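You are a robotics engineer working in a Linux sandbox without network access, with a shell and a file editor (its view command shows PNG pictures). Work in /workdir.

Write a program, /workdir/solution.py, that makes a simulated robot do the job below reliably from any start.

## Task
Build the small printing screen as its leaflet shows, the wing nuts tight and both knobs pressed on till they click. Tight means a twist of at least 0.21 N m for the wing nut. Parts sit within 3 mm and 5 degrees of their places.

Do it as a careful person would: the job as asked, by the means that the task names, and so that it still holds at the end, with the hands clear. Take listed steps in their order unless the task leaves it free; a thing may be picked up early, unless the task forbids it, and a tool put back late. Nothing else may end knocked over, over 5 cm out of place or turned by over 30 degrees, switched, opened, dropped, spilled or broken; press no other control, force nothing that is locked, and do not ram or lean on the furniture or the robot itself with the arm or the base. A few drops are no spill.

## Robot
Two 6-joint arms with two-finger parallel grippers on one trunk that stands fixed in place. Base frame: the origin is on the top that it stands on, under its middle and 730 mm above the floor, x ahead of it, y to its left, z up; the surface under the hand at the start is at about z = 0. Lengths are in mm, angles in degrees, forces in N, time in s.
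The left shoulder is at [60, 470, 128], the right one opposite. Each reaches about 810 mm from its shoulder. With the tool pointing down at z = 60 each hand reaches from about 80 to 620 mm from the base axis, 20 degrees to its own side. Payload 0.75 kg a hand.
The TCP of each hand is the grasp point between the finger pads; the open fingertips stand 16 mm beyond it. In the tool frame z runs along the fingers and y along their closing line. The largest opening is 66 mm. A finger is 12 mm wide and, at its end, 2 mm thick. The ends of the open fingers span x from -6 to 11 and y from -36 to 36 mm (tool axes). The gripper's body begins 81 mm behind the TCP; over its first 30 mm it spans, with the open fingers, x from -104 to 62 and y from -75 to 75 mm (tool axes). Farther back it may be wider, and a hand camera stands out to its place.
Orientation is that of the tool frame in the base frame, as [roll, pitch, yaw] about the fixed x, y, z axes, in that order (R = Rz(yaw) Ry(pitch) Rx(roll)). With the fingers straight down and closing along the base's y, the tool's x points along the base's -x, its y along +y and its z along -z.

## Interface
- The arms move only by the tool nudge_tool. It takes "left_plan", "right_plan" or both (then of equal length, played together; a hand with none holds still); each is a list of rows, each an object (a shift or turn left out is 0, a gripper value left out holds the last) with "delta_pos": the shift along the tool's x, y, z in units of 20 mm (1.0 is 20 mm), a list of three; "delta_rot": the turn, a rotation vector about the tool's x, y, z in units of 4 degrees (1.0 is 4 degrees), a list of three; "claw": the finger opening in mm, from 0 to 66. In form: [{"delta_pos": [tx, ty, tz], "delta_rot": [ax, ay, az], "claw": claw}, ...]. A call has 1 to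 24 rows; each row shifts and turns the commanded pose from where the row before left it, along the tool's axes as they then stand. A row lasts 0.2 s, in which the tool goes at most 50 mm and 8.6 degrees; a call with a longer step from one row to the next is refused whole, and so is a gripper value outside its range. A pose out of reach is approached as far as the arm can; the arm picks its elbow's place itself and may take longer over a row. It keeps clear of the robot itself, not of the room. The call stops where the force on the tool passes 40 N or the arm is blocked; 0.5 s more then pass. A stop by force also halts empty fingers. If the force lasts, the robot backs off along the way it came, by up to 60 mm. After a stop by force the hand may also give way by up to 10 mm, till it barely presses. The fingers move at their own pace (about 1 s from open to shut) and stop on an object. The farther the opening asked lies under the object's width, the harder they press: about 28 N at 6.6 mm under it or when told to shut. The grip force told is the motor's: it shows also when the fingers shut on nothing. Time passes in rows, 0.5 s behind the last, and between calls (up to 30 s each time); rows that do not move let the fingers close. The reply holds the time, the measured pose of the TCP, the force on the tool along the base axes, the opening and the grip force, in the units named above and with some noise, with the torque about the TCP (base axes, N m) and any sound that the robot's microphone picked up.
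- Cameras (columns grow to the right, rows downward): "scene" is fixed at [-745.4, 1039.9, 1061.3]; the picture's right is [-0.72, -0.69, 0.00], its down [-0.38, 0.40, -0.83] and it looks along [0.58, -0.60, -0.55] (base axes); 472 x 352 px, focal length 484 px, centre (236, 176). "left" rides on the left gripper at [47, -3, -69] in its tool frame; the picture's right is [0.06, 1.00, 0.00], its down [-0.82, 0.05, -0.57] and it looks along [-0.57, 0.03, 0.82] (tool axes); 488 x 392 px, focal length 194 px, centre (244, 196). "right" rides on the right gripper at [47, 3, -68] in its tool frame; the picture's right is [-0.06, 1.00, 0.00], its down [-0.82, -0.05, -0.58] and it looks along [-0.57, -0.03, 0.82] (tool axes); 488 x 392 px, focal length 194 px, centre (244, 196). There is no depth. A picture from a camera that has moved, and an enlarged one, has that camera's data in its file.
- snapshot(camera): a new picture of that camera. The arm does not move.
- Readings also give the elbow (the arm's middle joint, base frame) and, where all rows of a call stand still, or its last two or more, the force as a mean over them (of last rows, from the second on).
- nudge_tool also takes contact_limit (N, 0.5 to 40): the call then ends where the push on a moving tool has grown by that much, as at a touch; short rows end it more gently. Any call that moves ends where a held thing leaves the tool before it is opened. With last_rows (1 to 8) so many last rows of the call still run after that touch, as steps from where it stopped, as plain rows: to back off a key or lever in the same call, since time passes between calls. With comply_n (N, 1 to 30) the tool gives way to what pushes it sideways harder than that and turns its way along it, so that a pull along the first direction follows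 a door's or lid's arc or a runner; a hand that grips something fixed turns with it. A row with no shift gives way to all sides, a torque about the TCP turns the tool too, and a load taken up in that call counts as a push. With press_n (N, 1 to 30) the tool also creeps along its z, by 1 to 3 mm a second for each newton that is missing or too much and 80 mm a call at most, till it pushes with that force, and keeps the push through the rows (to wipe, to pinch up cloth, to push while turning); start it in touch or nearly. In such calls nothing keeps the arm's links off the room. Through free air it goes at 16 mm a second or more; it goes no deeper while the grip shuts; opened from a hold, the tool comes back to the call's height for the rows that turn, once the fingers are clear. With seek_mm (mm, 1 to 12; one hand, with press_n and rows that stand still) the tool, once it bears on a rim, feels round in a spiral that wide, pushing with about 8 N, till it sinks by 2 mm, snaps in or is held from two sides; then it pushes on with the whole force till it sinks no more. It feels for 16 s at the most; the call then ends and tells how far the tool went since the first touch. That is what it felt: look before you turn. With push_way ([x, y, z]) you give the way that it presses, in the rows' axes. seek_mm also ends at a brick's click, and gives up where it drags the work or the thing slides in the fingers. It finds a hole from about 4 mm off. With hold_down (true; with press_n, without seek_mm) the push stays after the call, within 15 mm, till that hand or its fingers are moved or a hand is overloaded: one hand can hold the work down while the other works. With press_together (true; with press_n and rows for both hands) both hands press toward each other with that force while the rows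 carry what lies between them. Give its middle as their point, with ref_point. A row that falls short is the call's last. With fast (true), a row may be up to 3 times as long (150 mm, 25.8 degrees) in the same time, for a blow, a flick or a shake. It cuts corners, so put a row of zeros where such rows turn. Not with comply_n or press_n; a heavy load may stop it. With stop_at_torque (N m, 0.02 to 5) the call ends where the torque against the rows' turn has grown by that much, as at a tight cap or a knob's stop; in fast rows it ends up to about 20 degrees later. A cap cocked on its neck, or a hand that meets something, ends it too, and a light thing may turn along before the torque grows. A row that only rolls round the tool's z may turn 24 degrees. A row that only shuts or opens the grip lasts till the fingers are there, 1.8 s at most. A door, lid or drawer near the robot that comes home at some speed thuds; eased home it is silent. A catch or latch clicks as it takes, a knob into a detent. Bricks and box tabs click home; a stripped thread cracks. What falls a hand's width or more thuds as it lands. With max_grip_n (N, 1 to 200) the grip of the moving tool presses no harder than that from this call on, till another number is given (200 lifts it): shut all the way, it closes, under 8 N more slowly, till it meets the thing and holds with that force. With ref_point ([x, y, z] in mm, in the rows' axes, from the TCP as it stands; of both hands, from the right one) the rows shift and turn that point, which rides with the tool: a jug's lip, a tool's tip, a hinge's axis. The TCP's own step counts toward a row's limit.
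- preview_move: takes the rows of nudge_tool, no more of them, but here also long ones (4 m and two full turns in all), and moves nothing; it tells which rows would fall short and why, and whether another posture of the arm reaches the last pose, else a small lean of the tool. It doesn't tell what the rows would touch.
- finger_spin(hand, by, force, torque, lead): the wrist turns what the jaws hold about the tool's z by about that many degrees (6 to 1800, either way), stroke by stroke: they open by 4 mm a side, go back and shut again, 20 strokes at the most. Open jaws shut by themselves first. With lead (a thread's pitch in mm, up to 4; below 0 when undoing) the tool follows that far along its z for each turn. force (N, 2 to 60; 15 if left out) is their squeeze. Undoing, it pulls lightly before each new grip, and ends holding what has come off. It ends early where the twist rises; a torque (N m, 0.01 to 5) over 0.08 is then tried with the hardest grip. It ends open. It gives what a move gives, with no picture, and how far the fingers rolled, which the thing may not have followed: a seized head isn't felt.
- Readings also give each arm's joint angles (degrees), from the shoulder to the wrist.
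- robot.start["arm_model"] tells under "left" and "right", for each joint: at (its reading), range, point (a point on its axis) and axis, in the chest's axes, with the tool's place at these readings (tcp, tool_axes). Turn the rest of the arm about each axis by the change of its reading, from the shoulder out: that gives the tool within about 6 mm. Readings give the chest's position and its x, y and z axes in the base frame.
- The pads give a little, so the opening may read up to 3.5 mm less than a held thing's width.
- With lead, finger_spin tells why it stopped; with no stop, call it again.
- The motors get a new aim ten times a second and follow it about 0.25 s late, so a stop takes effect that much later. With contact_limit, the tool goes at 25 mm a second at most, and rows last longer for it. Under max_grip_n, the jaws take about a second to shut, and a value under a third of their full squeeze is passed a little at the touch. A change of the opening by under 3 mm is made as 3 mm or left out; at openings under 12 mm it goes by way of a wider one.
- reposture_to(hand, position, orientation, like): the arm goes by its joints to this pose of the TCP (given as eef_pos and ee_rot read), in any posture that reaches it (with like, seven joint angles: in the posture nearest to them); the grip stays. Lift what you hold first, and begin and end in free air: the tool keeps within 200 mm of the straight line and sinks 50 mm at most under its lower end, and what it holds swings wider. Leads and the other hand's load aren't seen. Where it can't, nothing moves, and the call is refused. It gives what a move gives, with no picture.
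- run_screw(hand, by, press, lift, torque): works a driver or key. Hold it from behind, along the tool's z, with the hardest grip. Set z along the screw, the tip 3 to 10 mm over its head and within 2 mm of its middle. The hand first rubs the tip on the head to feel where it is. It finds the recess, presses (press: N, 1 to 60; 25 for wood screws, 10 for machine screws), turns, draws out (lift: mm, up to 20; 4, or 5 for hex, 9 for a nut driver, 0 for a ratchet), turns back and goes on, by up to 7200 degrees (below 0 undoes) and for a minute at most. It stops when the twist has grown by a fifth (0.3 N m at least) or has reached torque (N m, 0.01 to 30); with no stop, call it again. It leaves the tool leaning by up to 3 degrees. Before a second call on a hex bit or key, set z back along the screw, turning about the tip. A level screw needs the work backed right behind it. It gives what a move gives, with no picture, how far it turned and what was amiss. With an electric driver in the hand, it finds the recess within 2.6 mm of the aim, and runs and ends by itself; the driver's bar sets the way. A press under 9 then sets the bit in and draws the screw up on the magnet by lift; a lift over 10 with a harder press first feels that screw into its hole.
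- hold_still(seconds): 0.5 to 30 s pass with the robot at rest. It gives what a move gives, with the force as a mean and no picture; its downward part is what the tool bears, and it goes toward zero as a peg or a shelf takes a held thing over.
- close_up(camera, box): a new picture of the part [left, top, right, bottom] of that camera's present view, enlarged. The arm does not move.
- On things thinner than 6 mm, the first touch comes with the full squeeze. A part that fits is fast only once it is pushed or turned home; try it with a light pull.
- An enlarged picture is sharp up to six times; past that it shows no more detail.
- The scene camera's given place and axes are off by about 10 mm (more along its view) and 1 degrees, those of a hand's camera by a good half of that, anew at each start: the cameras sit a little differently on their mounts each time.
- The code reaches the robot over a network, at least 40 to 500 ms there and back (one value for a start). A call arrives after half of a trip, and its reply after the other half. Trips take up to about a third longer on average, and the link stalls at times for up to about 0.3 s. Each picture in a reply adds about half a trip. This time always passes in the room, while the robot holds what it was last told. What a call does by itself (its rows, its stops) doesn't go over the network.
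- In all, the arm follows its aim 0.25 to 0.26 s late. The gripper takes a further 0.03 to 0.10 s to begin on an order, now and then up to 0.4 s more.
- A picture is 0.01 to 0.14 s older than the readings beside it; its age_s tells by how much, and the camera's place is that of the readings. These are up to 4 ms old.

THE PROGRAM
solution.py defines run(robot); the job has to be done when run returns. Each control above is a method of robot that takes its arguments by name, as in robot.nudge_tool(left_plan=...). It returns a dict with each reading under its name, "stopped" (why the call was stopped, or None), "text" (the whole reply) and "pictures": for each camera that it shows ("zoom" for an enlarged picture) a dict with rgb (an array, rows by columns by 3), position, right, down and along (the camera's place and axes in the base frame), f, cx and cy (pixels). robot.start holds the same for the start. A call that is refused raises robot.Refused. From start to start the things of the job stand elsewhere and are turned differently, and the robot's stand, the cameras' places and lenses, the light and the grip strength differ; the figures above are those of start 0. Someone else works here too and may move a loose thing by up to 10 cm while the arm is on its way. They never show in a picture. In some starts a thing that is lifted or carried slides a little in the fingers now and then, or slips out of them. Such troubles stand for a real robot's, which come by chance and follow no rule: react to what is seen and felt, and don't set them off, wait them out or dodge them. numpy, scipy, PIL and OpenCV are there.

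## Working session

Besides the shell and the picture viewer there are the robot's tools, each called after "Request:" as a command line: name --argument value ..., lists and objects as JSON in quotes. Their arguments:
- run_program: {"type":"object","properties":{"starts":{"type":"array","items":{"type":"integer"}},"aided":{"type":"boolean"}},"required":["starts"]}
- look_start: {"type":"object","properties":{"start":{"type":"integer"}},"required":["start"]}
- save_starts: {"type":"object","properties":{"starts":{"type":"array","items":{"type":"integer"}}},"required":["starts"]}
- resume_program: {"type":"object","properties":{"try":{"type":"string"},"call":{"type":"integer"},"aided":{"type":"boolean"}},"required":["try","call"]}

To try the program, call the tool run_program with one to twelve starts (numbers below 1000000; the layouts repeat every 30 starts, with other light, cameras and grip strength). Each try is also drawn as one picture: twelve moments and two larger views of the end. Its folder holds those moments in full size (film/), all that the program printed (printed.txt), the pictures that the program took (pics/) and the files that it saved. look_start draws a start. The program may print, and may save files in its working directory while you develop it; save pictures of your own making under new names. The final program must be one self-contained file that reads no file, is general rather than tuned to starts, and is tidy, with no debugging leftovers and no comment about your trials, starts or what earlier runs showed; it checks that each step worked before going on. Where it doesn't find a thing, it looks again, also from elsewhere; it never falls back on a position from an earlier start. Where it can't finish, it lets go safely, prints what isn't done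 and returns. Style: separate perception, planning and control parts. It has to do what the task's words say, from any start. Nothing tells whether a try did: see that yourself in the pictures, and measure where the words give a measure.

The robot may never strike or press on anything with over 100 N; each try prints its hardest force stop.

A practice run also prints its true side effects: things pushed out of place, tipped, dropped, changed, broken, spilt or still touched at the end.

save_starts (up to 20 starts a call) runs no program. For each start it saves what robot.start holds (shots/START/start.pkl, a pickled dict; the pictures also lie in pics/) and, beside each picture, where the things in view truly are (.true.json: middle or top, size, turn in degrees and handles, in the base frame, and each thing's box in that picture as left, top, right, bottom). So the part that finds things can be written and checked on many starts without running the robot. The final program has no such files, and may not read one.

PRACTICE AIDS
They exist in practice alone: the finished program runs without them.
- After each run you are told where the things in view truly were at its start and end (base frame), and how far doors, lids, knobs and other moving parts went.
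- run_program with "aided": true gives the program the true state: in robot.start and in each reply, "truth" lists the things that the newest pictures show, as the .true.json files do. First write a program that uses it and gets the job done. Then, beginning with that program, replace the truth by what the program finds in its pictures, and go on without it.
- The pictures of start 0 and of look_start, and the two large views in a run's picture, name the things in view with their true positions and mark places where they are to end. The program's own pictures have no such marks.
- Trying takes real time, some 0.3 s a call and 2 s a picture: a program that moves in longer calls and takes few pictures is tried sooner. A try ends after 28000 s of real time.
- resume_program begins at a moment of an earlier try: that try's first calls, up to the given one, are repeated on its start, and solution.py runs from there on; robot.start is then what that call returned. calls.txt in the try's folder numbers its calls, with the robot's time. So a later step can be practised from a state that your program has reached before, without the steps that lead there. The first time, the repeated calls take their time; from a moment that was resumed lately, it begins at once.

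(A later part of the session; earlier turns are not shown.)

```bash
cd /workdir; cat src/j_job.py; cat src/b_models.py
```

```text
# ======================================================================================
# The job
# ======================================================================================

MOST_STEPS, MOST_SETBACKS, MOST_DARING = 120, 15, 12


class Job:
    def __init__(self, robot):
        self.robot, self.room, self.scene = robot, Room(), Scene()
        self.hands = {side: Hand(Arm(robot, side, self.room), self.scene) for side in SHOULDER}
        for hand in self.hands.values():
            hand.arm.pair = [each.arm for each in self.hands.values()]
        self.planner = Planner(self.scene, self.room)
        self.surveys, self.suspects, self.vain_places = 0, [], []

    def hand(self, side):
        """The hand that is to work next, with the other one out of its way."""
        self.hands[other(side)].park()
        self.hands[side].parked = False
        return self.hands[side]

    # ---- getting to know the robot and the table ----

    def find_stencil(self):
        """Roughly where the panel lies: by the first pictures, or else by a look over the table."""
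        place = stencil_place([Picture(data, camera_pose(data)) for data in self.robot.start["pictures"].values()])
        for side in SHOULDER:
            if place is None:
                place = stencil_place(self.pictures_from(side, survey_poses(side, SURVEY_VIEWS, 0)))
        if place is None:
            raise Missed("the panel is not in sight")
        return place

    def learn_camera_mount(self, arm):
        for opening in (36, 28, 44):
            arm.set_grip(opening)
            around_fingers = np.array([(x, y, z) for x, z in ((26, 16), (-22, 5)) for y in (-42, 42)])
            quality = arm.calibration.fit_mount(arm.enlarged(around_fingers, arm.calibration.given_mount), arm.gap)
            note('mount', quality)
            if quality > 0.75:
                break
        arm.set_grip(66)

    def look_from(self, hand, view):
        """A picture from a tool pose, or None where the arm doesn't get there."""
        try:
            if not hand.arm.in_step:
                hand.arm.sync()
            hand.arm.swing(view, rest=1)
        except Blocked as trouble:
            note('view blocked', trouble)
            return None
        return hand.arm.look()

    def calibrate_arms(self):
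        """Learns both arms' errors by looking at the panel from many postures."""
        for hand in self.hands.values():
            hand.park()
        centre, sightings = self.find_stencil(), []
        calibrations = [hand.arm.calibration for hand in self.hands.values()]
        for side in SHOULDER:
            self.learn_camera_mount(self.hand(side).arm)
            for view in panel_views(self.room, side, centre):
                picture = self.look_from(self.hands[side], view)
                fit = picture and find_panel(picture, self.scene.panel)
                if fit:
                    sightings.append(Sighting(self.hands[side].arm.calibration, picture.q, picture.camera, fit))
                    self.scene.panel, misses = calibrate(calibrations, sightings)
            note('calibrated', len(sightings), misses)
            self.room.joint_offsets[side] = self.hands[side].arm.calibration.errors[:6]
        if not sightings:
            raise Missed("the panel can't be made out")

    def pictures_from(self, side, views):
        """Pictures of the table from these tool poses."""
        hand = self.hand(side)
        hand.rise(115)
        hand.arm.set_grip(66)
        return [picture for picture in (self.look_from(hand, view) for view in views) if picture]

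    def survey(self):
        """Looks over the whole table with both hands, from somewhat other places each time.

        The right hand also looks outward, as far as the wall is found to leave room for it.
        """
        vary = (0, 1, -1)[self.surveys % 3]
        self.surveys += 1
        pictures = [picture for side in SHOULDER for picture in self.pictures_from(side, survey_poses(side, SURVEY_VIEWS, vary))]
        outer = survey_poses("right", OUTER_VIEWS, vary)
        while True:
            views = [view for view in outer if self.room.reachable("right", view, 20)]
            outer = [view for view in outer if not self.room.reachable("right", view, 20)]
            pictures += self.pictures_from("right", views) if views else []
            survey_table(self.scene, self.room, pictures)
            if not any(self.room.reachable("right", view, 20) for view in outer):
                break
        note('survey', self.scene.panel[:2, 3], yaw_of(self.scene.panel), 'wall', self.room.wall, *[f'{p.kind.name}{p.middle.round()}' for p in self.scene.loose()])

    # ---- single steps ----

    def inspect(self, part):
        """Looks closely at a roughly known part, and forgets it if it isn't there; tells whether it was.

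        Where the fingers have gone in vain before, it must show more clearly.
        """
        scene = self.scene
        p = np.r_[part.middle[:2], scene.floor_under(part.middle, [part]) + 5]
        views = {side: viewing_pose(self.room, side, p, p[2] + 75) for side in SHOULDER}
        side = min(views, key=lambda side: views[side][0] + 8 * self.hands[side].parked)
        scene.parts = [known for known in scene.parts if known is not part]
        doubt = 0.05 * min(sum(norm((p - place)[:2]) < 20 for place in self.vain_places), 3)
        found = views[side][0] < np.inf and self.hand(side).inspect(part, views[side][1], 0.5 + doubt)
        twins = (known for known in scene.parts if known.seen_closely and known.kind is part.kind)
        if found and all(norm(part.middle - twin.middle) > 8 for twin in twins):
            scene.parts.append(part)
            scene.adopt_seated()
        return part in scene.parts

    def check_suspects(self):
        """Looks at a place where something went wrong, till no more parts turn up there; tells whether it looked."""
        for kind, T in self.suspects:
            if all(norm((part.middle - T[:3, 3])[:2]) > 22 for part in self.scene.loose()):
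                if not self.inspect(Part(kind, T, seen=False)):
                    self.suspects = [suspect for suspect in self.suspects if norm(suspect[1] - T) > 5]
                return True
        return False

    def carry_out(self, transfer):
        hand, part, kind = self.hand(transfer.side), transfer.part, transfer.part.kind
        note('transfer', transfer.side, kind.name, part.middle, 'tilt', tilt_of(part.pose), '->', transfer.seat, transfer.goal[:3, 3], tilt_of(transfer.goal), 'cost', transfer.cost, 'leans', tilt_of(transfer.grip.tool_for(part.pose)), tilt_of(transfer.grip.tool_for(transfer.goal)))
        seat, origin, lifted = inverse(self.scene.panel) @ transfer.goal, part.pose, False
        try:
            hand.take(part, transfer.grip)
            lifted = True
            if transfer.seat is None:
                hand.put(transfer.goal, look=not transfer.grip.rough)
            else:
                hand.mount(transfer.seat, seat)
        except (Missed, Blocked) as trouble:
            self.learn_from_failure(transfer, origin, lifted, isinstance(trouble, Blocked))
            raise
        self.room.daring = 0.0
        if transfer.seat is None:
            self.planner.used_spots.append(apply(transfer.goal, kind.middle)[:2])
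            part.pose = shift(*(part.middle - apply(transfer.goal, kind.middle))[:2]) @ transfer.at_rest
            part.seen_closely = kind in BARS
        else:
            self.planner.used_spots.clear()

    def learn_from_failure(self, transfer, origin, lifted, blocked):
        """Makes that grip and seat less favoured, and marks the place where a small part may have been left.

        Where the hand did not get to the part, grips that are much like this one are less favoured too.
        """
        part, planner = transfer.part, self.planner
        planner.failed_poses += [(transfer.grip.tool_for(origin), reach) for reach in (9, 16, 26)[:3 if blocked and not lifted else 1]]
        planner.failed_seats += [(transfer.side, part.kind, transfer.seat)] * lifted
        if part.kind in SMALL_PARTS:
            part.seen_closely = part.seat is not None
            self.suspects.append((part.kind, levelled(transfer.goal if lifted else origin)))
            self.vain_places += [] if lifted else [origin[:3, 3]]

    def clear_away(self, part, reserved):
        """Takes a step toward having a part outside the reserved cells; tells whether there is a way."""
        if not part.seen_closely:
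            self.inspect(part)
            return True
        transfer = self.planner.clearing(part, reserved)
        if transfer:
            self.carry_out(transfer)
        return bool(transfer)

    def dare_more(self):
        """Lets the arms plan nearer to their limits; tells whether that was still possible."""
        possible = self.room.daring < MOST_DARING
        self.room.daring += 4 * possible
        return possible

    def free_seat(self, obstacles, kind):
        """Takes a step toward having the open seats free; from a part that can't be moved the panel is pulled away."""
        alone = [part.kind for part in obstacles] == [kind] and not self.suspects
        transfer = self.planner.mounting(obstacles[0]) if alone else None
        if transfer:
            self.carry_out(transfer)
        elif not any(self.clear_away(part, cells_under(self.scene.panel, 130, 100)) for part in obstacles) and not self.dare_more():
            self.shift_panel(obstacles)
            raise Missed(f"a {obstacles[0].kind.name} in the way could not be taken")

    def shift_panel(self, shunned=()):
        """Takes a step toward having the panel where both arms can work on it; tells whether there is a way."""
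        plan = self.planner.panel_shift(shunned)
        if plan:
            pull, hit, swept = plan
            note('shift', pull.side, self.scene.panel[:2, 3], yaw_of(self.scene.panel), '->', pull.goal[:2, 3], yaw_of(pull.goal), len(hit))
            if not any(self.clear_away(part, swept) for part in hit):
                self.hand(pull.side).pull_panel(pull.part, pull.grip, pull.goal)
                if hit:
                    raise Missed("the panel may have pushed a part along")
        return bool(plan)

    def tighten(self, nut):
        """One hand holds the frame down while the other one screws the nut on."""
        scene, place = self.scene, nut.pose[:3, 3]
        side = self.planner.turning_arm(scene.panel, nut.seat) or min(SHOULDER, key=lambda side: radius_of(side, place))
        hand, helper = self.hand(side), self.hands[other(side)]
        hand.travel(hand.over_nut(nut, 90, NUT_GRIP_HEIGHT + 25, -65), 44)
        steady = self.planner.steadying_pose(helper.side, scene.panel, place, scene.blocks())
        if steady is not None:
            helper.press_on(steady)
            helper.arm.dip(1, STEADYING_FORCE)
        hand.screw_down(nut, helper.keep_pressing if steady is not None else lambda: None)
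        hand.rise()
        if steady is not None:
            helper.park()
        if not hand.sits_right(nut):
            nut.fast = False
            raise Missed("a wing nut is not down on its washer")

    def press_home(self, knob):
        side, tool = self.planner.pressing_pose(knob)
        self.hand(side).press_knob(knob, tool)

    def advance(self, kind):
        """Does the next thing toward having all parts of this kind on the panel and fast."""
        scene, planner = self.scene, self.planner
        if kind in SMALL_PARTS and not planner.workable(scene.panel, SMALL_PARTS) and self.shift_panel():
            return
        for part in scene.mounted(kind):
            if not part.fast:
                return self.tighten(part) if kind is NUT else self.press_home(part)
        obstacles = sorted(planner.in_the_way(kind), key=lambda part: part.kind is kind)
        if obstacles:
            return self.free_seat(obstacles, kind)
        if self.check_suspects():
            return
        unknown = [part for part in scene.loose() if not part.seen_closely]
        for part in unknown:
            if part.kind is kind:
                return self.inspect(part)
        transfer = planner.next_transfer(kind)
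        awkward = kind in BARS and scene.loose(kind) and (not transfer or transfer.cost > AWKWARD_COST)
        if awkward and not planner.workable(scene.panel, LEAFLET_ORDER) and self.shift_panel():
            return
        if transfer:
            return self.carry_out(transfer)
        if unknown and (kind in SMALL_PARTS or scene.loose(kind)):
            return self.inspect(unknown[0])
        if scene.hints and kind in SMALL_PARTS and not scene.loose(kind):
            return self.inspect(scene.hints.pop(0))
        if not (scene.loose(kind) and self.dare_more()):
            self.vain_places.clear()
            raise Missed(f"no {kind.name} is in sight and within reach")

    def come_free(self):
        """Puts back what a hand holds, and gets both hands clear; one that is blocked will next try by its joints."""
        hands = sorted(self.hands.values(), key=lambda hand: hand.part is None)
        try:
            for hand in hands:
                hand.let_go()
            for hand in hands:
                hand.park()
        except Blocked:
            hand.arm.in_step = False
            raise

    def do_stage(self, kind):
        """Mounts all parts of a kind, starting afresh after a setback of any sort; tells whether it got done."""
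        setbacks, upset = 0, False
        for _ in range(MOST_STEPS):
            if not self.scene.unfinished_seats(kind) or setbacks > MOST_SETBACKS:
                break
            try:
                if upset:
                    self.come_free()
                    self.survey()
                    upset = False
                    continue
                checkpoint(self, kind.name.replace(' ', ''))
                self.advance(kind)
            except Exception as trouble:
                note('SETBACK', trouble, '' if isinstance(trouble, (Missed, Blocked)) else _tb.format_exc())
                print(f"Trying again: {trouble}.")
                setbacks, upset = setbacks + 1, not isinstance(trouble, Moved)
        return not self.scene.unfinished_seats(kind)

    def build(self):
        """Goes through the leaflet's steps as far as they can be done."""
        for kind in LEAFLET_ORDER:
            if not self.do_stage(kind):
                break

    def finish(self):
        """Lets go, draws both hands back, and tells what isn't done."""
        for _ in range(3):
            try:
                self.come_free()
                break
            except Blocked as trouble:
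                print(f"The hands are not clear yet: {trouble}.")
        for kind in LEAFLET_ORDER:
            missing = len(self.scene.unfinished_seats(kind))
            if missing:
                print(f"Not done: {missing} of the {kind.name}s.")


def run(robot):
    job = Job(robot)
    try:
        job.calibrate_arms()
        job.survey()
        job.build()
    except (Missed, Blocked) as trouble:
        print(f"Giving up: {trouble}.")
    finally:
        job.finish()
# ======================================================================================
# Part models: convex pieces and drawn lines, to be matched with edges in the pictures
# ======================================================================================


class Solid:
    """A convex hull whose edges are rounded by adding a ball to it."""

    def __init__(self, points, rounding=0.0, crease=1.0, weight=1.0):
        points = np.asarray(points, float)
        hull = ConvexHull(points)
        normals = hull.equations[:, :3]
        self.planes = np.unique(np.round(hull.equations, 5), axis=0) - [0, 0, 0, rounding]
        self.edges = []
        for face, neighbours in enumerate(hull.neighbors):
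            for corner, other in enumerate(neighbours):
                flatness = normals[face] @ normals[other]
                if other > face and flatness < 0.99999:
                    a, b = points[np.delete(hull.simplices[face], corner)]
                    self.edges.append((a, b, normals[face], normals[other], rounding,
                                       weight, weight * crease * (flatness < 0.85)))

    def hides(self, eye, X, margin):
        """Which of the points lie behind or in this solid, grown by the margin."""
        at_eye = self.planes[:, :3] @ eye + self.planes[:, 3] - margin
        rate = (X - eye) @ self.planes[:, :3].T
        t = -at_eye / np.where(np.abs(rate) < 1e-9, 1e-9, rate)
        enter = np.where(rate < 0, t, 0).max(1)
        return enter < np.where(rate >= 0, t, 1).min(1)

    def faces_touched(self, X):
        depth = X @ self.planes[:, :3].T + self.planes[:, 3]
        return (depth.max(1) < 0.05) * (depth > -1.2).sum(1)


class Line:
    """An outline on a face, such as a hole or a print."""

    planes = None

    def __init__(self, points, normal=(0, 0, 1), weight=1.0, closed=True):
        normal = unit(np.array(normal, float))
        ends = np.roll(points, -1, 0) if closed else points[1:]
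        self.edges = [(a, b, normal, normal, 0.0, weight, weight) for a, b in zip(points, ends)]


def moved(piece, T):
    """A copy of a solid or a line at another pose."""
    other, R = copy.copy(piece), T[:3, :3]
    other.edges = [(apply(T, a), apply(T, b), R @ n1, R @ n2, *rest) for a, b, n1, n2, *rest in piece.edges]
    if piece.planes is not None:
        other.planes = piece.planes @ inverse(T)
    return other


class Model:
    def __init__(self, pieces):
        self.pieces = pieces
        self.solids = [(k, piece) for k, piece in enumerate(pieces) if piece.planes is not None]
        rows = []
        for k, piece in enumerate(pieces):
            for a, b, *rest in piece.edges:
                cuts = np.linspace(a, b, int(norm(b - a) / 6) + 2)
                rows += [(p, q, *rest, k) for p, q in zip(cuts, cuts[1:])]
        (self.a, self.b, self.n1, self.n2, self.rounding, self.outline_weight, self.crease_weight,
         self.owner) = (np.array(column) for column in zip(*rows))

    def lowest(self, T):
        return float((apply(T, self.a)[:, 2] - self.rounding).min())

    def hides(self, eye, X, margin):
        hidden = np.zeros(len(X), bool)
        for _, solid in self.solids:
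            hidden |= solid.hides(eye, X, margin)
        return hidden

    def edges_seen_from(self, eye):
        """Ends, weights and pieces of the outlines and creases that face the eye."""
        ray = eye - (self.a + self.b) / 2
        front1 = (self.n1 * ray).sum(1) + self.rounding > 0
        front2 = (self.n2 * ray).sum(1) + self.rounding > 0
        outline = front1 != front2
        slant = np.minimum((self.n1 * unit(ray)).sum(1), (self.n2 * unit(ray)).sum(1))
        weight = np.where(outline, self.outline_weight, self.crease_weight * (slant > 0.12))
        out = unit(self.n1 + self.n2)
        across = unit(np.cross(self.b - self.a, ray))
        across *= np.sign((across * out).sum(1, keepdims=True))
        bulge = np.where(outline[:, None], across, out) * self.rounding[:, None]
        keep = weight > 0
        return (self.a + bulge)[keep], (self.b + bulge)[keep], weight[keep], self.owner[keep]

    def self_hidden(self, eye, X, owner):
        hidden = np.zeros(len(X), bool)
        for k, solid in self.solids:
            other = owner != k
            drawn = np.array([piece.planes is None for piece in self.pieces])[owner]
            hidden |= other & solid.hides(eye, X, -0.1)
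            hidden |= other & ~drawn & (solid.faces_touched(X) == 1)
        return hidden


def circle(radius, z, x=0.0, y=0.0, sides=32):
    a = np.radians(np.arange(sides) * 360 / sides)
    return np.c_[x + radius * np.cos(a), y + radius * np.sin(a), np.full(sides, z)]


def turned(profile, x=0.0, y=0.0, sides=32, **style):
    """A body of revolution from (radius, height) pairs."""
    return Solid(np.vstack([circle(r, z, x, y, sides) for r, z in profile]), **style)


def box(half_x, half_y, low, high, rounding=0.0, x=0.0, y=0.0, **style):
    r = rounding
    corners = itertools.product((x + r - half_x, x + half_x - r), (y + r - half_y, y + half_y - r),
                                (low + r, high - r))
    return Solid(list(corners), rounding, **style)


def flat(points, z):
    return np.c_[np.array(points, float), np.full(len(points), z)]


def rectangle(half_x, half_y):
    return np.array([(half_x, half_y), (-half_x, half_y), (-half_x, -half_y), (half_x, -half_y)], float)


STUDS = rectangle(116, 86)
PANEL_TOP, PRINT_TOP, STUD_TOP = 2.0, 1.2, 30.2
BAR_HEIGHT, PEG_HEIGHT, WASHER_HEIGHT = 20.0, 12.0, 2.5
LEAVES = [np.array(leaf) * (mirror, 1) for mirror in (1, -1) for leaf in (
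    [(3.3, -42.2), (30.3, -37.1), (43.5, -17.7), (19.2, -21.5)],
    [(3.3, -19.2), (25.8, -14.3), (36.9, 5.1), (16.2, 1.2)],
    [(3.4, 3.5), (21.2, 8.4), (30.3, 27.9), (13.3, 24.2)],
    [(3.3, 26.2), (16.5, 31.2), (23.6, 50.7), (10.5, 47.0)])]
NUT_WING = [(5.1, 1.3), (10.8, 3), (16.5, 11.3), (16.3, 15), (15.4, 17.1), (13.7, 18), (10.5, 17.9), (9.3, 17.2), (5, 7.5)]
WING_TIPS = np.array([(16.5, 0, 13), (-16.5, 0, 13)])


def stud(x=0.0, y=0.0, base=0.0):
    """A stud, with heights counted from `base` above the table."""
    shank = turned([(3, PANEL_TOP - base), (3, STUD_TOP - 1.7 - base), (2, STUD_TOP - base)], x, y, 24, crease=0)
    return [shank, Line(circle(2, STUD_TOP - base, x, y, 24), weight=2)]


def peg(foot):
    top = foot + PEG_HEIGHT
    return [turned([(4, foot), (4, top - 1.7), (2.8, top)], sides=24, crease=0), Line(circle(2.8, top, sides=24), weight=2)]


def panel_model():
    leaves = [Line(flat(leaf, PRINT_TOP)) for leaf in LEAVES]
    outlines = [Line(flat(rectangle(130, 100), PANEL_TOP), weight=0.4), Line(flat(rectangle(102, 72), PANEL_TOP - 0.1))]
    return Model(outlines + leaves + [piece for x, y in STUDS for piece in stud(x, y)])


def bar_model(half, low, *extras):
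    """A bar whose lapped ends keep the ten millimetres above `low`; the shoulders' edges hardly show."""
    body = box(half - 28.9, 14, 0, BAR_HEIGHT, 0.5, crease=0.4)
    body.edges = [edge for edge in body.edges if edge[0][1] == edge[1][1]]
    pieces = [body, *extras]
    for way in (1, -1):
        pieces += [box(14.45, 14, low, low + 10, 0.5, way * (half - 14.45), crease=0.4),
                   Line(circle(3.8, low + 10, way * (half - 14)), weight=3),
                   Line(circle(3.8, low, way * (half - 14)), (0, 0, -1), 3)]
    return Model(pieces)


def washer_model():
    return Model([turned([(11, 0), (11, WASHER_HEIGHT)], sides=48, crease=0.6), Line(circle(3.35, WASHER_HEIGHT))])


def nut_model():
    wings = [Solid([(mirror * x, y, z) for x, z in NUT_WING for y in (-1.3, 1.3)], crease=0.2) for mirror in (1, -1)]
    return Model([turned([(7, 0), (7, 8)], crease=0.5), Line(circle(3.1, 0), (0, 0, -1), 0.5),
                  Line(circle(3.1, 8), weight=0.5)] + wings)


def knob_model():
    return Model([turned([(8.9, 0), (8.9, 17.2)], crease=0), turned([(10.7, 19.5), (10.7, 26.7)], rounding=3.3, crease=0)])


PANEL = panel_model()
FINGERTIP, PAD_MIDDLE = 15.5, 3.5
FINGER_OUTLINE = np.array([(12.95, 12.7, -8), (8.43, 1.56, 16.05), (8.61, -0.06, 15.46),
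                           (-1.23, -0.15, 15.25), (-9.65, 2.23, -8)])
FINGER = Model([Solid([(8.5, 1.6, 16), (8.6, 0, 15.5), (-1.2, -0.1, 15.3), (-1.2, 1.6, 16),
                       (22.5, 36, -58), (22.5, 7, -58), (-28, 7.3, -58), (-28, 36, -58)]),
                Solid([(x, y, z) for x, z in ((20, -33), (29, -46), (33, -60), (33, -75), (-28, -75), (-28, -58))
                       for y in (7, 36)])])


def finger_outlines(gap):
    return Model([Line((FINGER_OUTLINE + (0, gap / 2, 0)) * (1, side, 1), (1, 0, -1), closed=False)
                  for side in (1, -1)])


def finger_blockers(tool, gap):
    return [(FINGER, tool @ np.diag([1.0, side, 1, 1]) @ shift(y=gap / 2), 0.7) for side in (1, -1)]
```

```bash
cd /workdir; ls /tmp/r45_*; python3 - <<'E'
import pickle,glob,numpy as np
R=sum((pickle.load(open(f,'rb')) for f in glob.glob('/tmp/r45_*.pkl')),[])
F=[r for r in R if r[2]]
dz=np.array([r[7] for r in F]); ok=np.array([r[3] for r in F]); q=np.array([r[4] for r in F])
for lo,hi in ((-9,-2.5),(-2.5,-1.5),(-1.5,-1),(-1,-.5),(-.5,0),(0,.5),(.5,1),(1,1.5),(1.5,9)):
    m=(dz>=lo)&(dz<hi); print(lo,hi,m.sum(),ok[m].sum(),q[m].min().round(2) if m.any() else '')
E
```

```text
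/tmp/r45_067.pkl
/tmp/r45_069.pkl
-9 -2.5 5 0 0.8
-2.5 -1.5 3 3 0.8
-1.5 -1 2 2 0.98
-1 -0.5 6 6 0.84
-0.5 0 25 20 0.93
0 0.5 62 49 0.72
0.5 1 24 18 0.92
1 1.5 2 2 0.96
1.5 9 0 0 
```

```bash
cd /workdir; cp -r src /tmp/src_bak14; python3 - <<'E'
import sys; sys.path.insert(0,'/workdir/dev')
from ed import *
sub('i_skills.py','''    def aim(self, seat):
''','''    def measure_depth(self, picture, seat):
        """Moves the panel along the line of sight till the washer under a wing nut's seat has the size that a close-up shows."""
        goal = self.scene.panel @ seat
        washer = shift(z=-WASHER_HEIGHT) @ goal
        sight = unit((washer - picture.camera)[:3, 3])
        hiding = [(NUT.model, self.arm.tool @ self.held, 0.7), (NUT.pins, goal, 0.3)]
        starts = [shift(*distance * sight) @ washer for distance in (0, -4, 4)]
        fit = best_fit([picture], WASHER.model, starts, (0.3, 0.3, 0.01, 5, 5, 5), (2, 1.3, 0.8, 0.5, 0.3), hiding)
        note('depth', fit.quality, (fit.pose - washer)[:3, 3])
        if fit.quality > 0.75:
            self.scene.move_panel(shift(*(fit.pose - washer)[:3, 3]) @ self.scene.panel)

    def aim(self, seat):
''')
sub('i_skills.py','''        goal = scene.panel @ seat
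        subjects = [round_point(tip, 9) for tip in pin_tips(kind, goal) if pictures[0].inside(pictures[0].project(tip), 8)]
''','''        tips = [tip for tip in pin_tips(kind, scene.panel @ seat) if pictures[0].inside(pictures[0].project(tip), 8)]
        subjects = [round_point(tip, 9) for tip in tips]
''')
sub('i_skills.py','''        carriers = scene.mounted(SHORT_BAR) if kind is KNOB else []
''','''        if kind is NUT and tips:
            self.measure_depth(pictures[1], seat)
        goal, carriers = scene.panel @ seat, scene.mounted(SHORT_BAR) if kind is KNOB else []
''')
E
sed -n '/def measure_depth/,/def heights_over/p' src/i_skills.py; cat dev/wrap.py dev/few.py; python3 dev/build.py dev/few.py dev/wrap.py
```

```text
    def measure_depth(self, picture, seat):
        """Moves the panel along the line of sight till the washer under a wing nut's seat has the size that a close-up shows."""
        goal = self.scene.panel @ seat
        washer = shift(z=-WASHER_HEIGHT) @ goal
        sight = unit((washer - picture.camera)[:3, 3])
        hiding = [(NUT.model, self.arm.tool @ self.held, 0.7), (NUT.pins, goal, 0.3)]
        starts = [shift(*distance * sight) @ washer for distance in (0, -4, 4)]
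        fit = best_fit([picture], WASHER.model, starts, (0.3, 0.3, 0.01, 5, 5, 5), (2, 1.3, 0.8, 0.5, 0.3), hiding)
        note('depth', fit.quality, (fit.pose - washer)[:3, 3])
        if fit.quality > 0.75:
            self.scene.move_panel(shift(*(fit.pose - washer)[:3, 3]) @ self.scene.panel)

    def aim(self, seat):
        """Measures the held part and its pins from one place; `seat` is its goal in the panel's frame.

        Returns that goal as this arm sees it.
        """
        kind, arm, scene = self.part.kind, self.arm, self.scene
        self.travel(self.view_of_pins(scene.panel @ seat))
        self.check_hold()
        pictures = [arm.look()]
        self.measure_panel(pictures)
        tips = [tip for tip in pin_tips(kind, scene.panel @ seat) if pictures[0].inside(pictures[0].project(tip), 8)]
        subjects = [round_point(tip, 9) for tip in tips]
        pictures += [arm.look_closely(points) for points in subjects + [self.frame_of_hold()]]
        if not self.measure_hold([pictures[0], pictures[-1]]):
            raise Missed(f"the {kind.name} in the fingers can't be made out")
        if kind is NUT and tips:
            self.measure_depth(pictures[1], seat)
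        goal, carriers = scene.panel @ seat, scene.mounted(SHORT_BAR) if kind is KNOB else []
        hiding = [(kind.model, arm.tool @ self.held, 0.7)] + scene.blockers([self.part] + carriers, 0.0)
        spread = (0.1, 0.1, 0.4 if kind in BARS else 0.01, 1.2, 1.2, 1.0 if kind in BARS else 0.05)
        starts = [goal] + [shift(x, y) @ goal for x, y in rectangle(1.3, 1.3)]
        fit = best_fit(pictures[1:-1], kind.pins, starts, spread, (2, 1.3, 0.8, 0.5, 0.3), hiding)
        keep('pins', pictures[1], (kind.pins, fit.pose))
        keep('pinsb', pictures[-2], (kind.pins, fit.pose))
        note('pins', len(pictures) - 2, fit.quality, fit.count, pose_error(fit.pose, goal))
        return fit.pose if fit.quality > 0.45 else goal

    def heights_over(self, goal):
import pickle as _pk, traceback as _tb, io as _io, base64 as _b64, zlib as _zl
class _Proxy:
    def __init__(s,r): s._r=r; s.start=r.start; s.Refused=r.Refused; s.log=[]; s.f=open('replies.txt','w'); s.n=globals().get('CALL0',0); s.truth={}; s.clock=0
    def __getattr__(s,name):
        fn=getattr(s._r,name)
        def call(**kw):
            try: r=fn(**kw)
            except s._r.Refused as e:
                s.n+=1; s.f.write(f"{s.n} {name} REFUSED {e}\n"); raise
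            s.n+=1; s.log.append((name,kw,{k:v for k,v in r.items() if k!='pictures'})); s.clock=r.get('clock') or getattr(s,'clock',0)
            if name not in('snapshot','close_up','preview_move'):
                keep=[l for l in r['text'].split('\n') if not any(l.startswith(p) for p in ('left_','right_','chest','clock'))]
                side='left' if 'left_plan' in kw or kw.get('hand')=='left' else 'right'
                s.f.write(f"{s.n} {name[:5]} {side[0]} t={r.get('clock')} n={len(kw.get(side+'_plan',[]))} { {k:v for k,v in kw.items() if 'plan' not in k and k not in ('like','hand')} or ''} p={r.get(side+'_eef_pos')} F={r.get(side+'_contact_force')} M={r.get(side+'_moment')} gap={r.get(side+'_finger_gap')} {r.get(side+'_finger_force')} {[l[:300] for l in keep if 'allow a turn' not in l and not l.startswith('truth')] or ''}\n"); s.f.flush()
            return r
        return call
class _P(_pk.Pickler):
    def persistent_id(s,o):
        if isinstance(o,_Proxy): return 'robot'
        if isinstance(o,Kind): return 'kind:'+o.name
        if isinstance(o,type) and globals().get(o.__name__) is o and o.__module__==Kind.__module__: return 'class:'+o.__name__
class _U(_pk.Unpickler):
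    def persistent_load(s,k):
        if k=='robot': return globals().get('PROXY')
        if k.startswith('kind:'): return [x for x in LEAFLET_ORDER if x.name==k[5:]][0]
        return globals()[k[6:]]
def _plain(o):
    if isinstance(o,_Proxy): return ('@robot',)
    if isinstance(o,Kind): return ('@kind',o.name)
    if id(o) in _memo: return ('@ref',id(o))
    if type(o).__name__ in globals() and hasattr(o,'__dict__') and not isinstance(o,np.ndarray):
        _memo.add(id(o)); return ('@obj',type(o).__name__,id(o),{k:_plain(v) for k,v in o.__dict__.items()})
    if isinstance(o,dict): return {k:_plain(v) for k,v in o.items() if k not in('truth','text','arm_model')}
    if isinstance(o,list): return [_plain(v) for v in o]
    if isinstance(o,tuple) and any(hasattr(v,'__dict__') and not isinstance(v,np.ndarray) for v in o): return ('@tuple',[_plain(v) for v in o])
    if isinstance(o,np.ndarray) and o.size>50000 and o.dtype==np.float32: return np.round(o).astype(np.int16)
    return o
def _build(o):
    if isinstance(o,tuple) and o and isinstance(o[0],str):
        if o[0]=='@robot': return globals().get('PROXY')
        if o[0]=='@kind': return [x for x in LEAFLET_ORDER if x.name==o[1]][0]
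        if o[0]=='@tuple': return tuple(_build(v) for v in o[1])
        if o[0]=='@ref': return _objs[o[1]]
        if o[0]=='@obj':
            x=object.__new__(globals()[o[1]]); _objs[o[2]]=x; x.__dict__.update({k:_build(v) for k,v in o[3].items()}); return x
    if isinstance(o,dict): return {k:_build(v) for k,v in o.items()}
    if isinstance(o,list): return [_build(v) for v in o]
    return o
_objs={}
def checkpoint(job,name=''):
    globals()['_memo']=set()
    try: open(f'ck_{PROXY.n:04d}_{name}.bin','wb').write(_zl.compress(_pk.dumps(_plain(job))))
    except Exception as e: note('CKFAIL',repr(e)[:100])
def restored(data=None):
    return _build(_pk.loads(_zl.decompress(data or _b64.b64decode(STATE))))
def note(*a):
    np.set_printoptions(precision=1,suppress=True,linewidth=200)
    PROXY.f.write('# '+' '.join(str(round(float(x),2)) if isinstance(x,(float,np.floating)) else str(x) for x in a)+'\n'); PROXY.f.flush()
def keep(name,picture,*items):
    img=(255*(picture.rgb[...,::-1]/255.)**.8).astype(np.uint8)
    for j,(m,T) in enumerate(items):
        X,al,w=edge_samples(picture,m,T,(),150)
        for p in picture.project(apply(T,X)): cv2.circle(img,tuple(int(round((v-.5)*16)) for v in p),12,[(0,0,255),(255,0,255),(0,255,255),(255,80,0)][j%4],-1,cv2.LINE_AA,4)
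    cv2.putText(img,f'{PROXY.n} {name}',(3,14),0,.5,(0,255,255)); cv2.imwrite(f'k_{PROXY.n:04d}_{name}.jpg',img)
    _pk.dump((picture.camera,picture.tool if hasattr(picture,'tool') else None,[T for m,T in items]),open(f'k_{PROXY.n:04d}_{name}.pkl','wb'))
_run=globals().get('run')
def run(robot):
    P=_Proxy(robot); globals()['PROXY']=P
    try: _run(P)
    except Exception: print(_tb.format_exc()[-700:]); P.f.write(_tb.format_exc())
    finally: _pk.dump(P.log,open('calls.pkl','wb'))
MOST_SETBACKS=8
```

Request:
run_program --starts '[48,53,54,55,56,58,42,59]'

```text
start 48: the program ran to its end; ended at 2610 s after 1812 calls; force stops 0; side effects: none; picture: runs/071_start48/film.png
truly, at the start (base frame, mm): stencil panel middle [276.0, -34.0, 15.0], turned -86.0 degrees; long frame bar middle [261.0, 157.0, 10.0], turned 179.0 degrees; short frame bar middle [473.0, -85.0, 16.0], turned 63.0 degrees; long frame bar middle [228.0, 242.0, 10.0], turned -177.0 degrees; short frame bar middle [376.0, -268.0, 16.0], turned -172.0 degrees; washer middle [273.0, 420.0, 18.0], turned -57.0 degrees; washer middle [306.0, 370.0, 18.0], turned -57.0 degrees; washer middle [331.0, 458.0, 18.0], turned -57.0 degrees; washer middle [364.0, 408.0, 18.0], turned -57.0 degrees; lifting knob middle [199.0, -227.0, 15.0], turned -179.0 degrees; lifting knob middle [151.0, -341.0, 15.0], turned 11.0 degrees; wing nut middle [566.0, -230.0, 7.0], turned 132.0 degrees; wing nut middle [323.0, -342.0, 7.0], turned -149.0 degrees; washer rest middle [318.0, 414.0, 9.0], turned -57.0 degrees; screen leaflet middle [665.0, 30.0, 133.0], turned -88.0 degrees; glue can nozzle middle [450.0, 568.0, 147.0], slid to -0.0 (shut 0.0, open 3.0)
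truly, at the end (base frame, mm): stencil panel middle [292.0, -19.0, 15.0], turned -88.0 degrees; long frame bar middle [378.0, -16.0, 12.0], turned 92.0 degrees; short frame bar middle [288.0, 97.0, 18.0], turned 2.0 degrees; long frame bar middle [207.0, -23.0, 12.0], turned 92.0 degrees; short frame bar middle [296.0, -136.0, 18.0], turned -178.0 degrees; washer middle [382.0, -132.0, 23.0], turned 26.0 degrees; washer middle [373.0, 100.0, 23.0], turned -147.0 degrees; lifting knob middle [296.0, -136.0, 37.0], turned -173.0 degrees; lifting knob middle [288.0, 97.0, 37.0], turned -107.0 degrees; wing nut middle [382.0, -132.0, 33.0], turned -43.0 degrees; wing nut middle [202.0, 94.0, 33.0], turned 50.0 degrees; wing nut middle [374.0, 100.0, 33.0], turned 52.0 degrees; wing nut middle [210.0, -138.0, 33.0], turned -9.0 degrees; glue can nozzle middle [450.0, 568.0, 147.0], slid to -0.0 (shut 0.0, open 3.0); washer rest middle [318.0, 414.0, 9.0], turned -57.0 degrees; can middle [450.0, 568.0, 68.0], turned -90.0 degrees
truly, parts that move: glue can nozzle slides from 0 (shut) to 3 (open) mm: -0 at the start, -0 to -0 on the way, -0 at the end

start 53: the program ran to its end; ended at 2515 s after 1846 calls; force stops 0; side effects: none; picture: runs/071_start53/film.png
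truly, at the start (base frame, mm): stencil panel middle [346.0, -21.0, 15.0], turned 163.0 degrees; long frame bar middle [369.0, 163.0, 10.0], turned 6.0 degrees; short frame bar middle [428.0, -446.0, 16.0], turned -3.0 degrees; long frame bar middle [375.0, 241.0, 10.0], turned -4.0 degrees; short frame bar middle [393.0, -322.0, 16.0], turned 2.0 degrees; washer middle [401.0, 414.0, 18.0], turned -84.0 degrees; washer middle [407.0, 354.0, 18.0], turned -84.0 degrees; washer middle [471.0, 421.0, 18.0], turned -84.0 degrees; washer middle [477.0, 361.0, 18.0], turned -84.0 degrees; lifting knob middle [607.0, -227.0, 15.0], turned -49.0 degrees; lifting knob middle [544.0, -302.0, 15.0], turned 157.0 degrees; wing nut middle [200.0, -216.0, 7.0], turned 138.0 degrees; wing nut middle [438.0, -232.0, 7.0], turned 1.0 degrees; wing nut middle [459.0, -541.0, 7.0], turned -93.0 degrees; wing nut middle [173.0, -397.0, 7.0], turned -150.0 degrees; screen leaflet middle [643.0, 53.0, 133.0], turned -89.0 degrees
truly, at the end (base frame, mm): stencil panel middle [335.0, 3.0, 15.0], turned 110.0 degrees; long frame bar middle [254.0, -28.0, 12.0], turned 110.0 degrees; short frame bar middle [294.0, 112.0, 18.0], turned 20.0 degrees; long frame bar middle [415.0, 33.0, 12.0], turned -70.0 degrees; short frame bar middle [375.0, -107.0, 18.0], turned 20.0 degrees; washer middle [375.0, 141.0, 23.0], turned -127.0 degrees; washer middle [294.0, -136.0, 23.0], turned -28.0 degrees; washer middle [214.0, 81.0, 23.0], turned -157.0 degrees; lifting knob middle [294.0, 112.0, 37.0], turned -27.0 degrees; lifting knob middle [375.0, -107.0, 37.0], turned 172.0 degrees; wing nut middle [214.0, 81.0, 33.0], turned 35.0 degrees; wing nut middle [376.0, 141.0, 33.0], turned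 66.0 degrees; wing nut middle [295.0, -136.0, 33.0], turned -22.0 degrees; can middle [450.0, 518.0, 68.0], turned -90.0 degrees; washer rest middle [439.0, 388.0, 9.0], turned -84.0 degrees; calico middle [298.0, 573.0, 1.0], its own corners [[215.0, 661.0, 1.0], [210.0, 494.0, 1.0], [376.0, 487.0, 1.0], [382.0, 654.0, 1.0]], 100% lying open
truly, parts that move: glue can nozzle slides from 0 (shut) to 3 (open) mm: -0 at the start, -0 to -0 on the way, -0 at the end
Trying again: stopped in row 3 (left hand): the held thing left the tool; the commanded pose is now the measured one.
Trying again: stopped in row 5 (right hand): the held thing left the tool; the commanded pose is now the measured one.

start 54: the program ran to its end; ended at 3173 s after 2399 calls; force stops 0; side effects: frame nut1 is still touched; picture: runs/071_start54/film.png
truly, at the start (base frame, mm): stencil panel middle [232.0, 9.0, 15.0], turned -147.0 degrees; long frame bar middle [388.0, 227.0, 10.0], turned 1.0 degrees; short frame bar middle [496.0, -22.0, 16.0], turned -55.0 degrees; long frame bar middle [476.0, 292.0, 10.0], turned 0.0 degrees; short frame bar middle [455.0, -287.0, 16.0], turned -105.0 degrees; washer middle [371.0, 461.0, 18.0], turned -127.0 degrees; washer middle [335.0, 413.0, 18.0], turned -127.0 degrees; washer middle [427.0, 419.0, 18.0], turned -127.0 degrees; washer middle [392.0, 371.0, 18.0], turned -127.0 degrees; lifting knob middle [220.0, -177.0, 15.0], turned 94.0 degrees; lifting knob middle [428.0, -540.0, 15.0], turned -136.0 degrees; wing nut middle [258.0, -391.0, 7.0], turned 5.0 degrees; wing nut middle [209.0, -445.0, 7.0], turned 161.0 degrees; wing nut middle [368.0, -207.0, 7.0], turned 47.0 degrees; wing nut middle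 [252.0, -230.0, 7.0], turned -150.0 degrees; washer rest middle [381.0, 416.0, 9.0], turned -127.0 degrees
truly, at the end (base frame, mm): stencil panel middle [300.0, 12.0, 15.0], turned -87.0 degrees; long frame bar middle [386.0, 17.0, 12.0], turned -87.0 degrees; short frame bar middle [305.0, -103.0, 18.0], turned -177.0 degrees; long frame bar middle [214.0, 9.0, 12.0], turned 93.0 degrees; short frame bar middle [294.0, 129.0, 18.0], turned -178.0 degrees; washer middle [391.0, -100.0, 23.0], turned -144.0 degrees; washer middle [208.0, 124.0, 23.0], turned -139.0 degrees; washer middle [219.0, -107.0, 23.0], turned -30.0 degrees; washer middle [380.0, 132.0, 23.0], turned -153.0 degrees; lifting knob middle [220.0, -177.0, 15.0], turned 94.0 degrees; lifting knob middle [428.0, -540.0, 15.0], turned -136.0 degrees; wing nut middle [219.0, -107.0, 33.0], turned -2.0 degrees; wing nut middle [363.0, -359.0, 252.0], turned -20.0 degrees; wing nut middle [391.0, -100.0, 33.0], turned -10.0 degrees; wing nut middle [380.0, 132.0, 33.0], turned -132.0 degrees; glue can nozzle middle [450.0, 568.0, 147.0], slid to -0.0 (shut 0.0, open 3.0)
truly, parts that move: glue can nozzle slides from 0 (shut) to 3 (open) mm: -0 at the start, -0 to -0 on the way, -0 at the end
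Trying again: a wing nut sits askew in the fingers.
Trying again: stopped in row 1 (right hand): the held thing left the tool; the commanded pose is now the measured one.
Trying again: a wing nut sits askew in the fingers.
Trying again: no wing nut is in sight and within reach.
Trying again: no wing nut is in sight and within reach.
Trying again: no wing nut is in sight and within reach.
Trying again: no wing nut is in sight and within reach.
Trying again: no wing nut is in sight and within reach.
Trying again: no wing nut is in sight and within reach.
Not done: 1 of the wing nuts.
Not done: 2 of the knobs.

start 55: the program ran to its end; ended at 2391 s after 1848 calls; force stops 0; side effects: none; picture: runs/071_start55/film.png
truly, at the start (base frame, mm): stencil panel middle [221.0, -229.0, 15.0], turned 170.0 degrees; long frame bar middle [402.0, -8.0, 10.0], turned -21.0 degrees; short frame bar middle [467.0, -262.0, 16.0], turned -112.0 degrees; long frame bar middle [381.0, 110.0, 10.0], turned -1.0 degrees; short frame bar middle [252.0, -666.0, 16.0], turned 165.0 degrees; washer middle [208.0, 260.0, 18.0], turned -95.0 degrees; washer middle [203.0, 200.0, 18.0], turned -95.0 degrees; washer middle [277.0, 254.0, 18.0], turned -95.0 degrees; washer middle [273.0, 194.0, 18.0], turned -95.0 degrees; lifting knob middle [400.0, -612.0, 15.0], turned 130.0 degrees; lifting knob middle [371.0, -448.0, 15.0], turned -42.0 degrees; wing nut middle [322.0, -523.0, 7.0], turned -8.0 degrees; wing nut middle [190.0, -412.0, 7.0], turned -154.0 degrees; wing nut middle [270.0, -447.0, 7.0], turned 146.0 degrees; wing nut middle [484.0, -632.0, 7.0], turned -35.0 degrees; can middle [450.0, 368.0, 68.0], turned -90.0 degrees
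truly, at the end (base frame, mm): stencil panel middle [332.0, -88.0, 15.0], turned 118.0 degrees; long frame bar middle [255.0, -128.0, 12.0], turned -62.0 degrees; short frame bar middle [385.0, -191.0, 18.0], turned -153.0 degrees; long frame bar middle [408.0, -49.0, 12.0], turned -62.0 degrees; short frame bar middle [278.0, 14.0, 18.0], turned -153.0 degrees; washer middle [309.0, -231.0, 23.0], turned -157.0 degrees; washer middle [355.0, 54.0, 23.0], turned -161.0 degrees; lifting knob middle [385.0, -191.0, 37.0], turned 177.0 degrees; lifting knob middle [278.0, 14.0, 37.0], turned 10.0 degrees; wing nut middle [202.0, -25.0, 33.0], turned 16.0 degrees; wing nut middle [355.0, 54.0, 33.0], turned -136.0 degrees; wing nut middle [309.0, -231.0, 33.0], turned 169.0 degrees; can middle [450.0, 368.0, 68.0], turned -90.0 degrees; calico middle [298.0, 423.0, 1.0], its own corners [[215.0, 511.0, 1.0], [210.0, 344.0, 1.0], [376.0, 337.0, 1.0], [382.0, 504.0, 1.0]], 100% lying open; washer rest middle [240.0, 227.0, 9.0], turned -95.0 degrees; screen leaflet middle [646.0, -65.0, 133.0], turned -90.0 degrees
truly, parts that move: glue can nozzle slides from 0 (shut) to 3 (open) mm: -0 at the start, -0 to -0 on the way, -0 at the end
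Trying again: no short bar is in sight and within reach.

start 56: the program ran to its end; ended at 2657 s after 1737 calls; force stops 0; side effects: none; picture: runs/071_start56/film.png
truly, at the start (base frame, mm): stencil panel middle [408.0, 36.0, 15.0], turned -153.0 degrees; long frame bar middle [421.0, 228.0, 10.0], turned 5.0 degrees; short frame bar middle [470.0, -162.0, 16.0], turned 3.0 degrees; long frame bar middle [505.0, 291.0, 10.0], turned 178.0 degrees; short frame bar middle [463.0, -234.0, 16.0], turned -175.0 degrees; washer middle [409.0, 452.0, 18.0], turned -82.0 degrees; washer middle [417.0, 393.0, 18.0], turned -82.0 degrees; washer middle [478.0, 461.0, 18.0], turned -82.0 degrees; washer middle [486.0, 402.0, 18.0], turned -82.0 degrees; lifting knob middle [195.0, -268.0, 15.0], turned 59.0 degrees; lifting knob middle [406.0, -370.0, 15.0], turned -83.0 degrees; wing nut middle [516.0, -308.0, 7.0], turned -113.0 degrees; wing nut middle [296.0, -411.0, 7.0], turned 145.0 degrees; wing nut middle [268.0, -179.0, 7.0], turned 69.0 degrees; wing nut middle [133.0, -351.0, 7.0], turned 97.0 degrees; washer rest middle [448.0, 427.0, 9.0], turned -82.0 degrees
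truly, at the end (base frame, mm): stencil panel middle [352.0, 6.0, 15.0], turned -87.0 degrees; long frame bar middle [438.0, 10.0, 12.0], turned -87.0 degrees; short frame bar middle [346.0, 122.0, 18.0], turned -177.0 degrees; long frame bar middle [265.0, 2.0, 12.0], turned -87.0 degrees; short frame bar middle [357.0, -110.0, 18.0], turned -177.0 degrees; washer middle [443.0, -105.0, 23.0], turned -107.0 degrees; washer middle [260.0, 118.0, 23.0], turned -162.0 degrees; washer middle [272.0, -114.0, 23.0], turned -18.0 degrees; washer middle [432.0, 126.0, 23.0], turned -138.0 degrees; lifting knob middle [357.0, -110.0, 37.0], turned 33.0 degrees; lifting knob middle [346.0, 122.0, 37.0], turned -148.0 degrees; wing nut middle [271.0, -114.0, 33.0], turned -13.0 degrees; wing nut middle [443.0, -106.0, 33.0], turned 109.0 degrees; wing nut middle [260.0, 118.0, 33.0], turned 53.0 degrees; wing nut middle [432.0, 126.0, 33.0], turned 83.0 degrees; glue can nozzle middle [450.0, 568.0, 147.0], slid to -0.0 (shut 0.0, open 3.0)
truly, parts that move: glue can nozzle slides from 0 (shut) to 3 (open) mm: -0 at the start, -0 to -0 on the way, -0 at the end
Trying again: stopped in row 8 (left hand): the held thing left the tool; the commanded pose is now the measured one.

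start 58: the program ran to its end; ended at 2908 s after 2077 calls; force stops 0; side effects: none; picture: runs/071_start58/film.png
truly, at the start (base frame, mm): stencil panel middle [231.0, 13.0, 15.0], turned -167.0 degrees; long frame bar middle [468.0, -43.0, 10.0], turned 96.0 degrees; short frame bar middle [379.0, -236.0, 16.0], turned 15.0 degrees; long frame bar middle [388.0, 220.0, 10.0], turned 2.0 degrees; short frame bar middle [408.0, -372.0, 16.0], turned -177.0 degrees; washer middle [192.0, 356.0, 18.0], turned -91.0 degrees; washer middle [191.0, 296.0, 18.0], turned -91.0 degrees; washer middle [262.0, 355.0, 18.0], turned -91.0 degrees; washer middle [261.0, 295.0, 18.0], turned -91.0 degrees; lifting knob middle [301.0, -527.0, 15.0], turned 76.0 degrees; wing nut middle [442.0, -552.0, 7.0], turned 154.0 degrees; washer rest middle [226.0, 326.0, 9.0], turned -91.0 degrees; glue can nozzle middle [450.0, 468.0, 147.0], slid to -0.0 (shut 0.0, open 3.0); screen leaflet middle [647.0, -84.0, 133.0], turned -93.0 degrees; can middle [450.0, 468.0, 68.0], turned -90.0 degrees; calico middle [298.0, 523.0, 1.0], its own corners [[215.0, 611.0, 1.0], [210.0, 444.0, 1.0], [376.0, 437.0, 1.0], [382.0, 604.0, 1.0]], 100% lying open
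truly, at the end (base frame, mm): stencil panel middle [336.0, 3.0, 15.0], turned -151.0 degrees; long frame bar middle [378.0, -73.0, 12.0], turned -151.0 degrees; short frame bar middle [438.0, 58.0, 18.0], turned 119.0 degrees; long frame bar middle [295.0, 78.0, 12.0], turned 29.0 degrees; short frame bar middle [235.0, -54.0, 18.0], turned 119.0 degrees; washer middle [479.0, -17.0, 23.0], turned -149.0 degrees; washer middle [277.0, -129.0, 23.0], turned -33.0 degrees; washer middle [396.0, 134.0, 23.0], turned -63.0 degrees; lifting knob middle [438.0, 58.0, 37.0], turned 88.0 degrees; lifting knob middle [235.0, -54.0, 37.0], turned 134.0 degrees; wing nut middle [396.0, 134.0, 33.0], turned 77.0 degrees; wing nut middle [193.0, 22.0, 33.0], turned 12.0 degrees; wing nut middle [479.0, -16.0, 33.0], turned 16.0 degrees; wing nut middle [277.0, -129.0, 33.0], turned 172.0 degrees; glue can nozzle middle [450.0, 468.0, 147.0], slid to -0.0 (shut 0.0, open 3.0); can middle [450.0, 468.0, 68.0], turned -90.0 degrees
truly, parts that move: glue can nozzle slides from 0 (shut) to 3 (open) mm: -0 at the start, -0 to -0 on the way, -0 at the end
Trying again: a washer is not where it was.
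Trying again: no wing nut is in sight and within reach.
Trying again: a wing nut sits askew in the fingers.
Trying again: no clear way to a pose.

start 42: the program ran to its end; ended at 2374 s after 1754 calls; force stops 0; side effects: none; picture: runs/071_start42/film.png
truly, at the start (base frame, mm): stencil panel middle [325.0, 53.0, 15.0], turned -12.0 degrees; long frame bar middle [400.0, 226.0, 10.0], turned -3.0 degrees; short frame bar middle [404.0, -193.0, 16.0], turned 1.0 degrees; long frame bar middle [360.0, 291.0, 10.0], turned 5.0 degrees; short frame bar middle [518.0, -442.0, 16.0], turned 36.0 degrees; washer middle [215.0, 422.0, 18.0], turned -91.0 degrees; washer middle [214.0, 362.0, 18.0], turned -91.0 degrees; washer middle [284.0, 421.0, 18.0], turned -91.0 degrees; washer middle [284.0, 361.0, 18.0], turned -91.0 degrees; lifting knob middle [238.0, -205.0, 15.0], turned 151.0 degrees; lifting knob middle [127.0, -28.0, 15.0], turned -176.0 degrees; wing nut middle [348.0, -318.0, 7.0], turned 117.0 degrees; wing nut middle [142.0, -272.0, 7.0], turned 42.0 degrees; wing nut middle [553.0, -160.0, 7.0], turned 75.0 degrees; washer rest middle [249.0, 391.0, 9.0], turned -91.0 degrees; screen leaflet middle [668.0, 100.0, 133.0], turned -92.0 degrees
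truly, at the end (base frame, mm): stencil panel middle [335.0, 15.0, 15.0], turned -66.0 degrees; long frame bar middle [414.0, 51.0, 12.0], turned -66.0 degrees; short frame bar middle [287.0, 122.0, 18.0], turned -156.0 degrees; long frame bar middle [256.0, -19.0, 12.0], turned -66.0 degrees; short frame bar middle [383.0, -91.0, 18.0], turned 24.0 degrees; washer middle [367.0, 156.0, 23.0], turned -126.0 degrees; washer middle [461.0, -55.0, 23.0], turned 76.0 degrees; washer middle [304.0, -125.0, 23.0], turned -101.0 degrees; lifting knob middle [383.0, -91.0, 37.0], turned 153.0 degrees; lifting knob middle [287.0, 122.0, 37.0], turned 126.0 degrees; wing nut middle [210.0, 87.0, 33.0], turned 40.0 degrees; wing nut middle [367.0, 156.0, 33.0], turned -84.0 degrees; wing nut middle [461.0, -56.0, 33.0], turned -14.0 degrees; wing nut middle [303.0, -126.0, 33.0], turned -18.0 degrees; glue can nozzle middle [450.0, 568.0, 147.0], slid to -0.0 (shut 0.0, open 3.0); washer rest middle [249.0, 391.0, 9.0], turned -91.0 degrees
truly, parts that move: glue can nozzle slides from 0 (shut) to 3 (open) mm: -0 at the start, -0 to -0 on the way, -0 at the end
Trying again: stopped in row 1 (right hand): the held thing left the tool; the commanded pose is now the measured one.

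start 59: the program ran to its end; ended at 2595 s after 1660 calls; force stops 0; side effects: none; picture: runs/071_start59/film.png
truly, at the start (base frame, mm): stencil panel middle [232.0, 31.0, 15.0], turned -28.0 degrees; long frame bar middle [425.0, 223.0, 10.0], turned 4.0 degrees; short frame bar middle [458.0, 17.0, 16.0], turned -95.0 degrees; long frame bar middle [434.0, 313.0, 10.0], turned -1.0 degrees; short frame bar middle [307.0, -469.0, 16.0], turned 172.0 degrees; washer middle [328.0, 479.0, 18.0], turned -125.0 degrees; washer middle [293.0, 430.0, 18.0], turned -125.0 degrees; washer middle [385.0, 439.0, 18.0], turned -125.0 degrees; washer middle [350.0, 390.0, 18.0], turned -125.0 degrees; lifting knob middle [527.0, -270.0, 15.0], turned -65.0 degrees; lifting knob middle [371.0, -169.0, 15.0], turned 156.0 degrees; wing nut middle [156.0, -344.0, 7.0], turned -108.0 degrees; wing nut middle [338.0, -367.0, 7.0], turned -166.0 degrees; washer rest middle [339.0, 435.0, 9.0], turned -125.0 degrees; screen leaflet middle [684.0, 20.0, 133.0], turned -90.0 degrees; glue can nozzle middle [450.0, 568.0, 147.0], slid to -0.0 (shut 0.0, open 3.0)
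truly, at the end (base frame, mm): stencil panel middle [276.0, 3.0, 15.0], turned -79.0 degrees; long frame bar middle [191.0, -14.0, 12.0], turned -79.0 degrees; short frame bar middle [254.0, 118.0, 18.0], turned -169.0 degrees; long frame bar middle [360.0, 19.0, 12.0], turned -79.0 degrees; short frame bar middle [298.0, -111.0, 18.0], turned -169.0 degrees; washer middle [382.0, -94.0, 23.0], turned 175.0 degrees; washer middle [170.0, 101.0, 23.0], turned -168.0 degrees; lifting knob middle [298.0, -111.0, 37.0], turned -25.0 degrees; lifting knob middle [254.0, 118.0, 37.0], turned 129.0 degrees; wing nut middle [338.0, 134.0, 33.0], turned 56.0 degrees; wing nut middle [214.0, -127.0, 33.0], turned -1.0 degrees; wing nut middle [383.0, -94.0, 33.0], turned -31.0 degrees; wing nut middle [169.0, 101.0, 33.0], turned 32.0 degrees; glue can nozzle middle [450.0, 568.0, 147.0], slid to -0.0 (shut 0.0, open 3.0); washer rest middle [339.0, 435.0, 9.0], turned -125.0 degrees; can middle [450.0, 568.0, 68.0], turned -90.0 degrees
truly, parts that move: glue can nozzle slides from 0 (shut) to 3 (open) mm: -0 at the start, -0 to -0 on the way, -0 at the end
```

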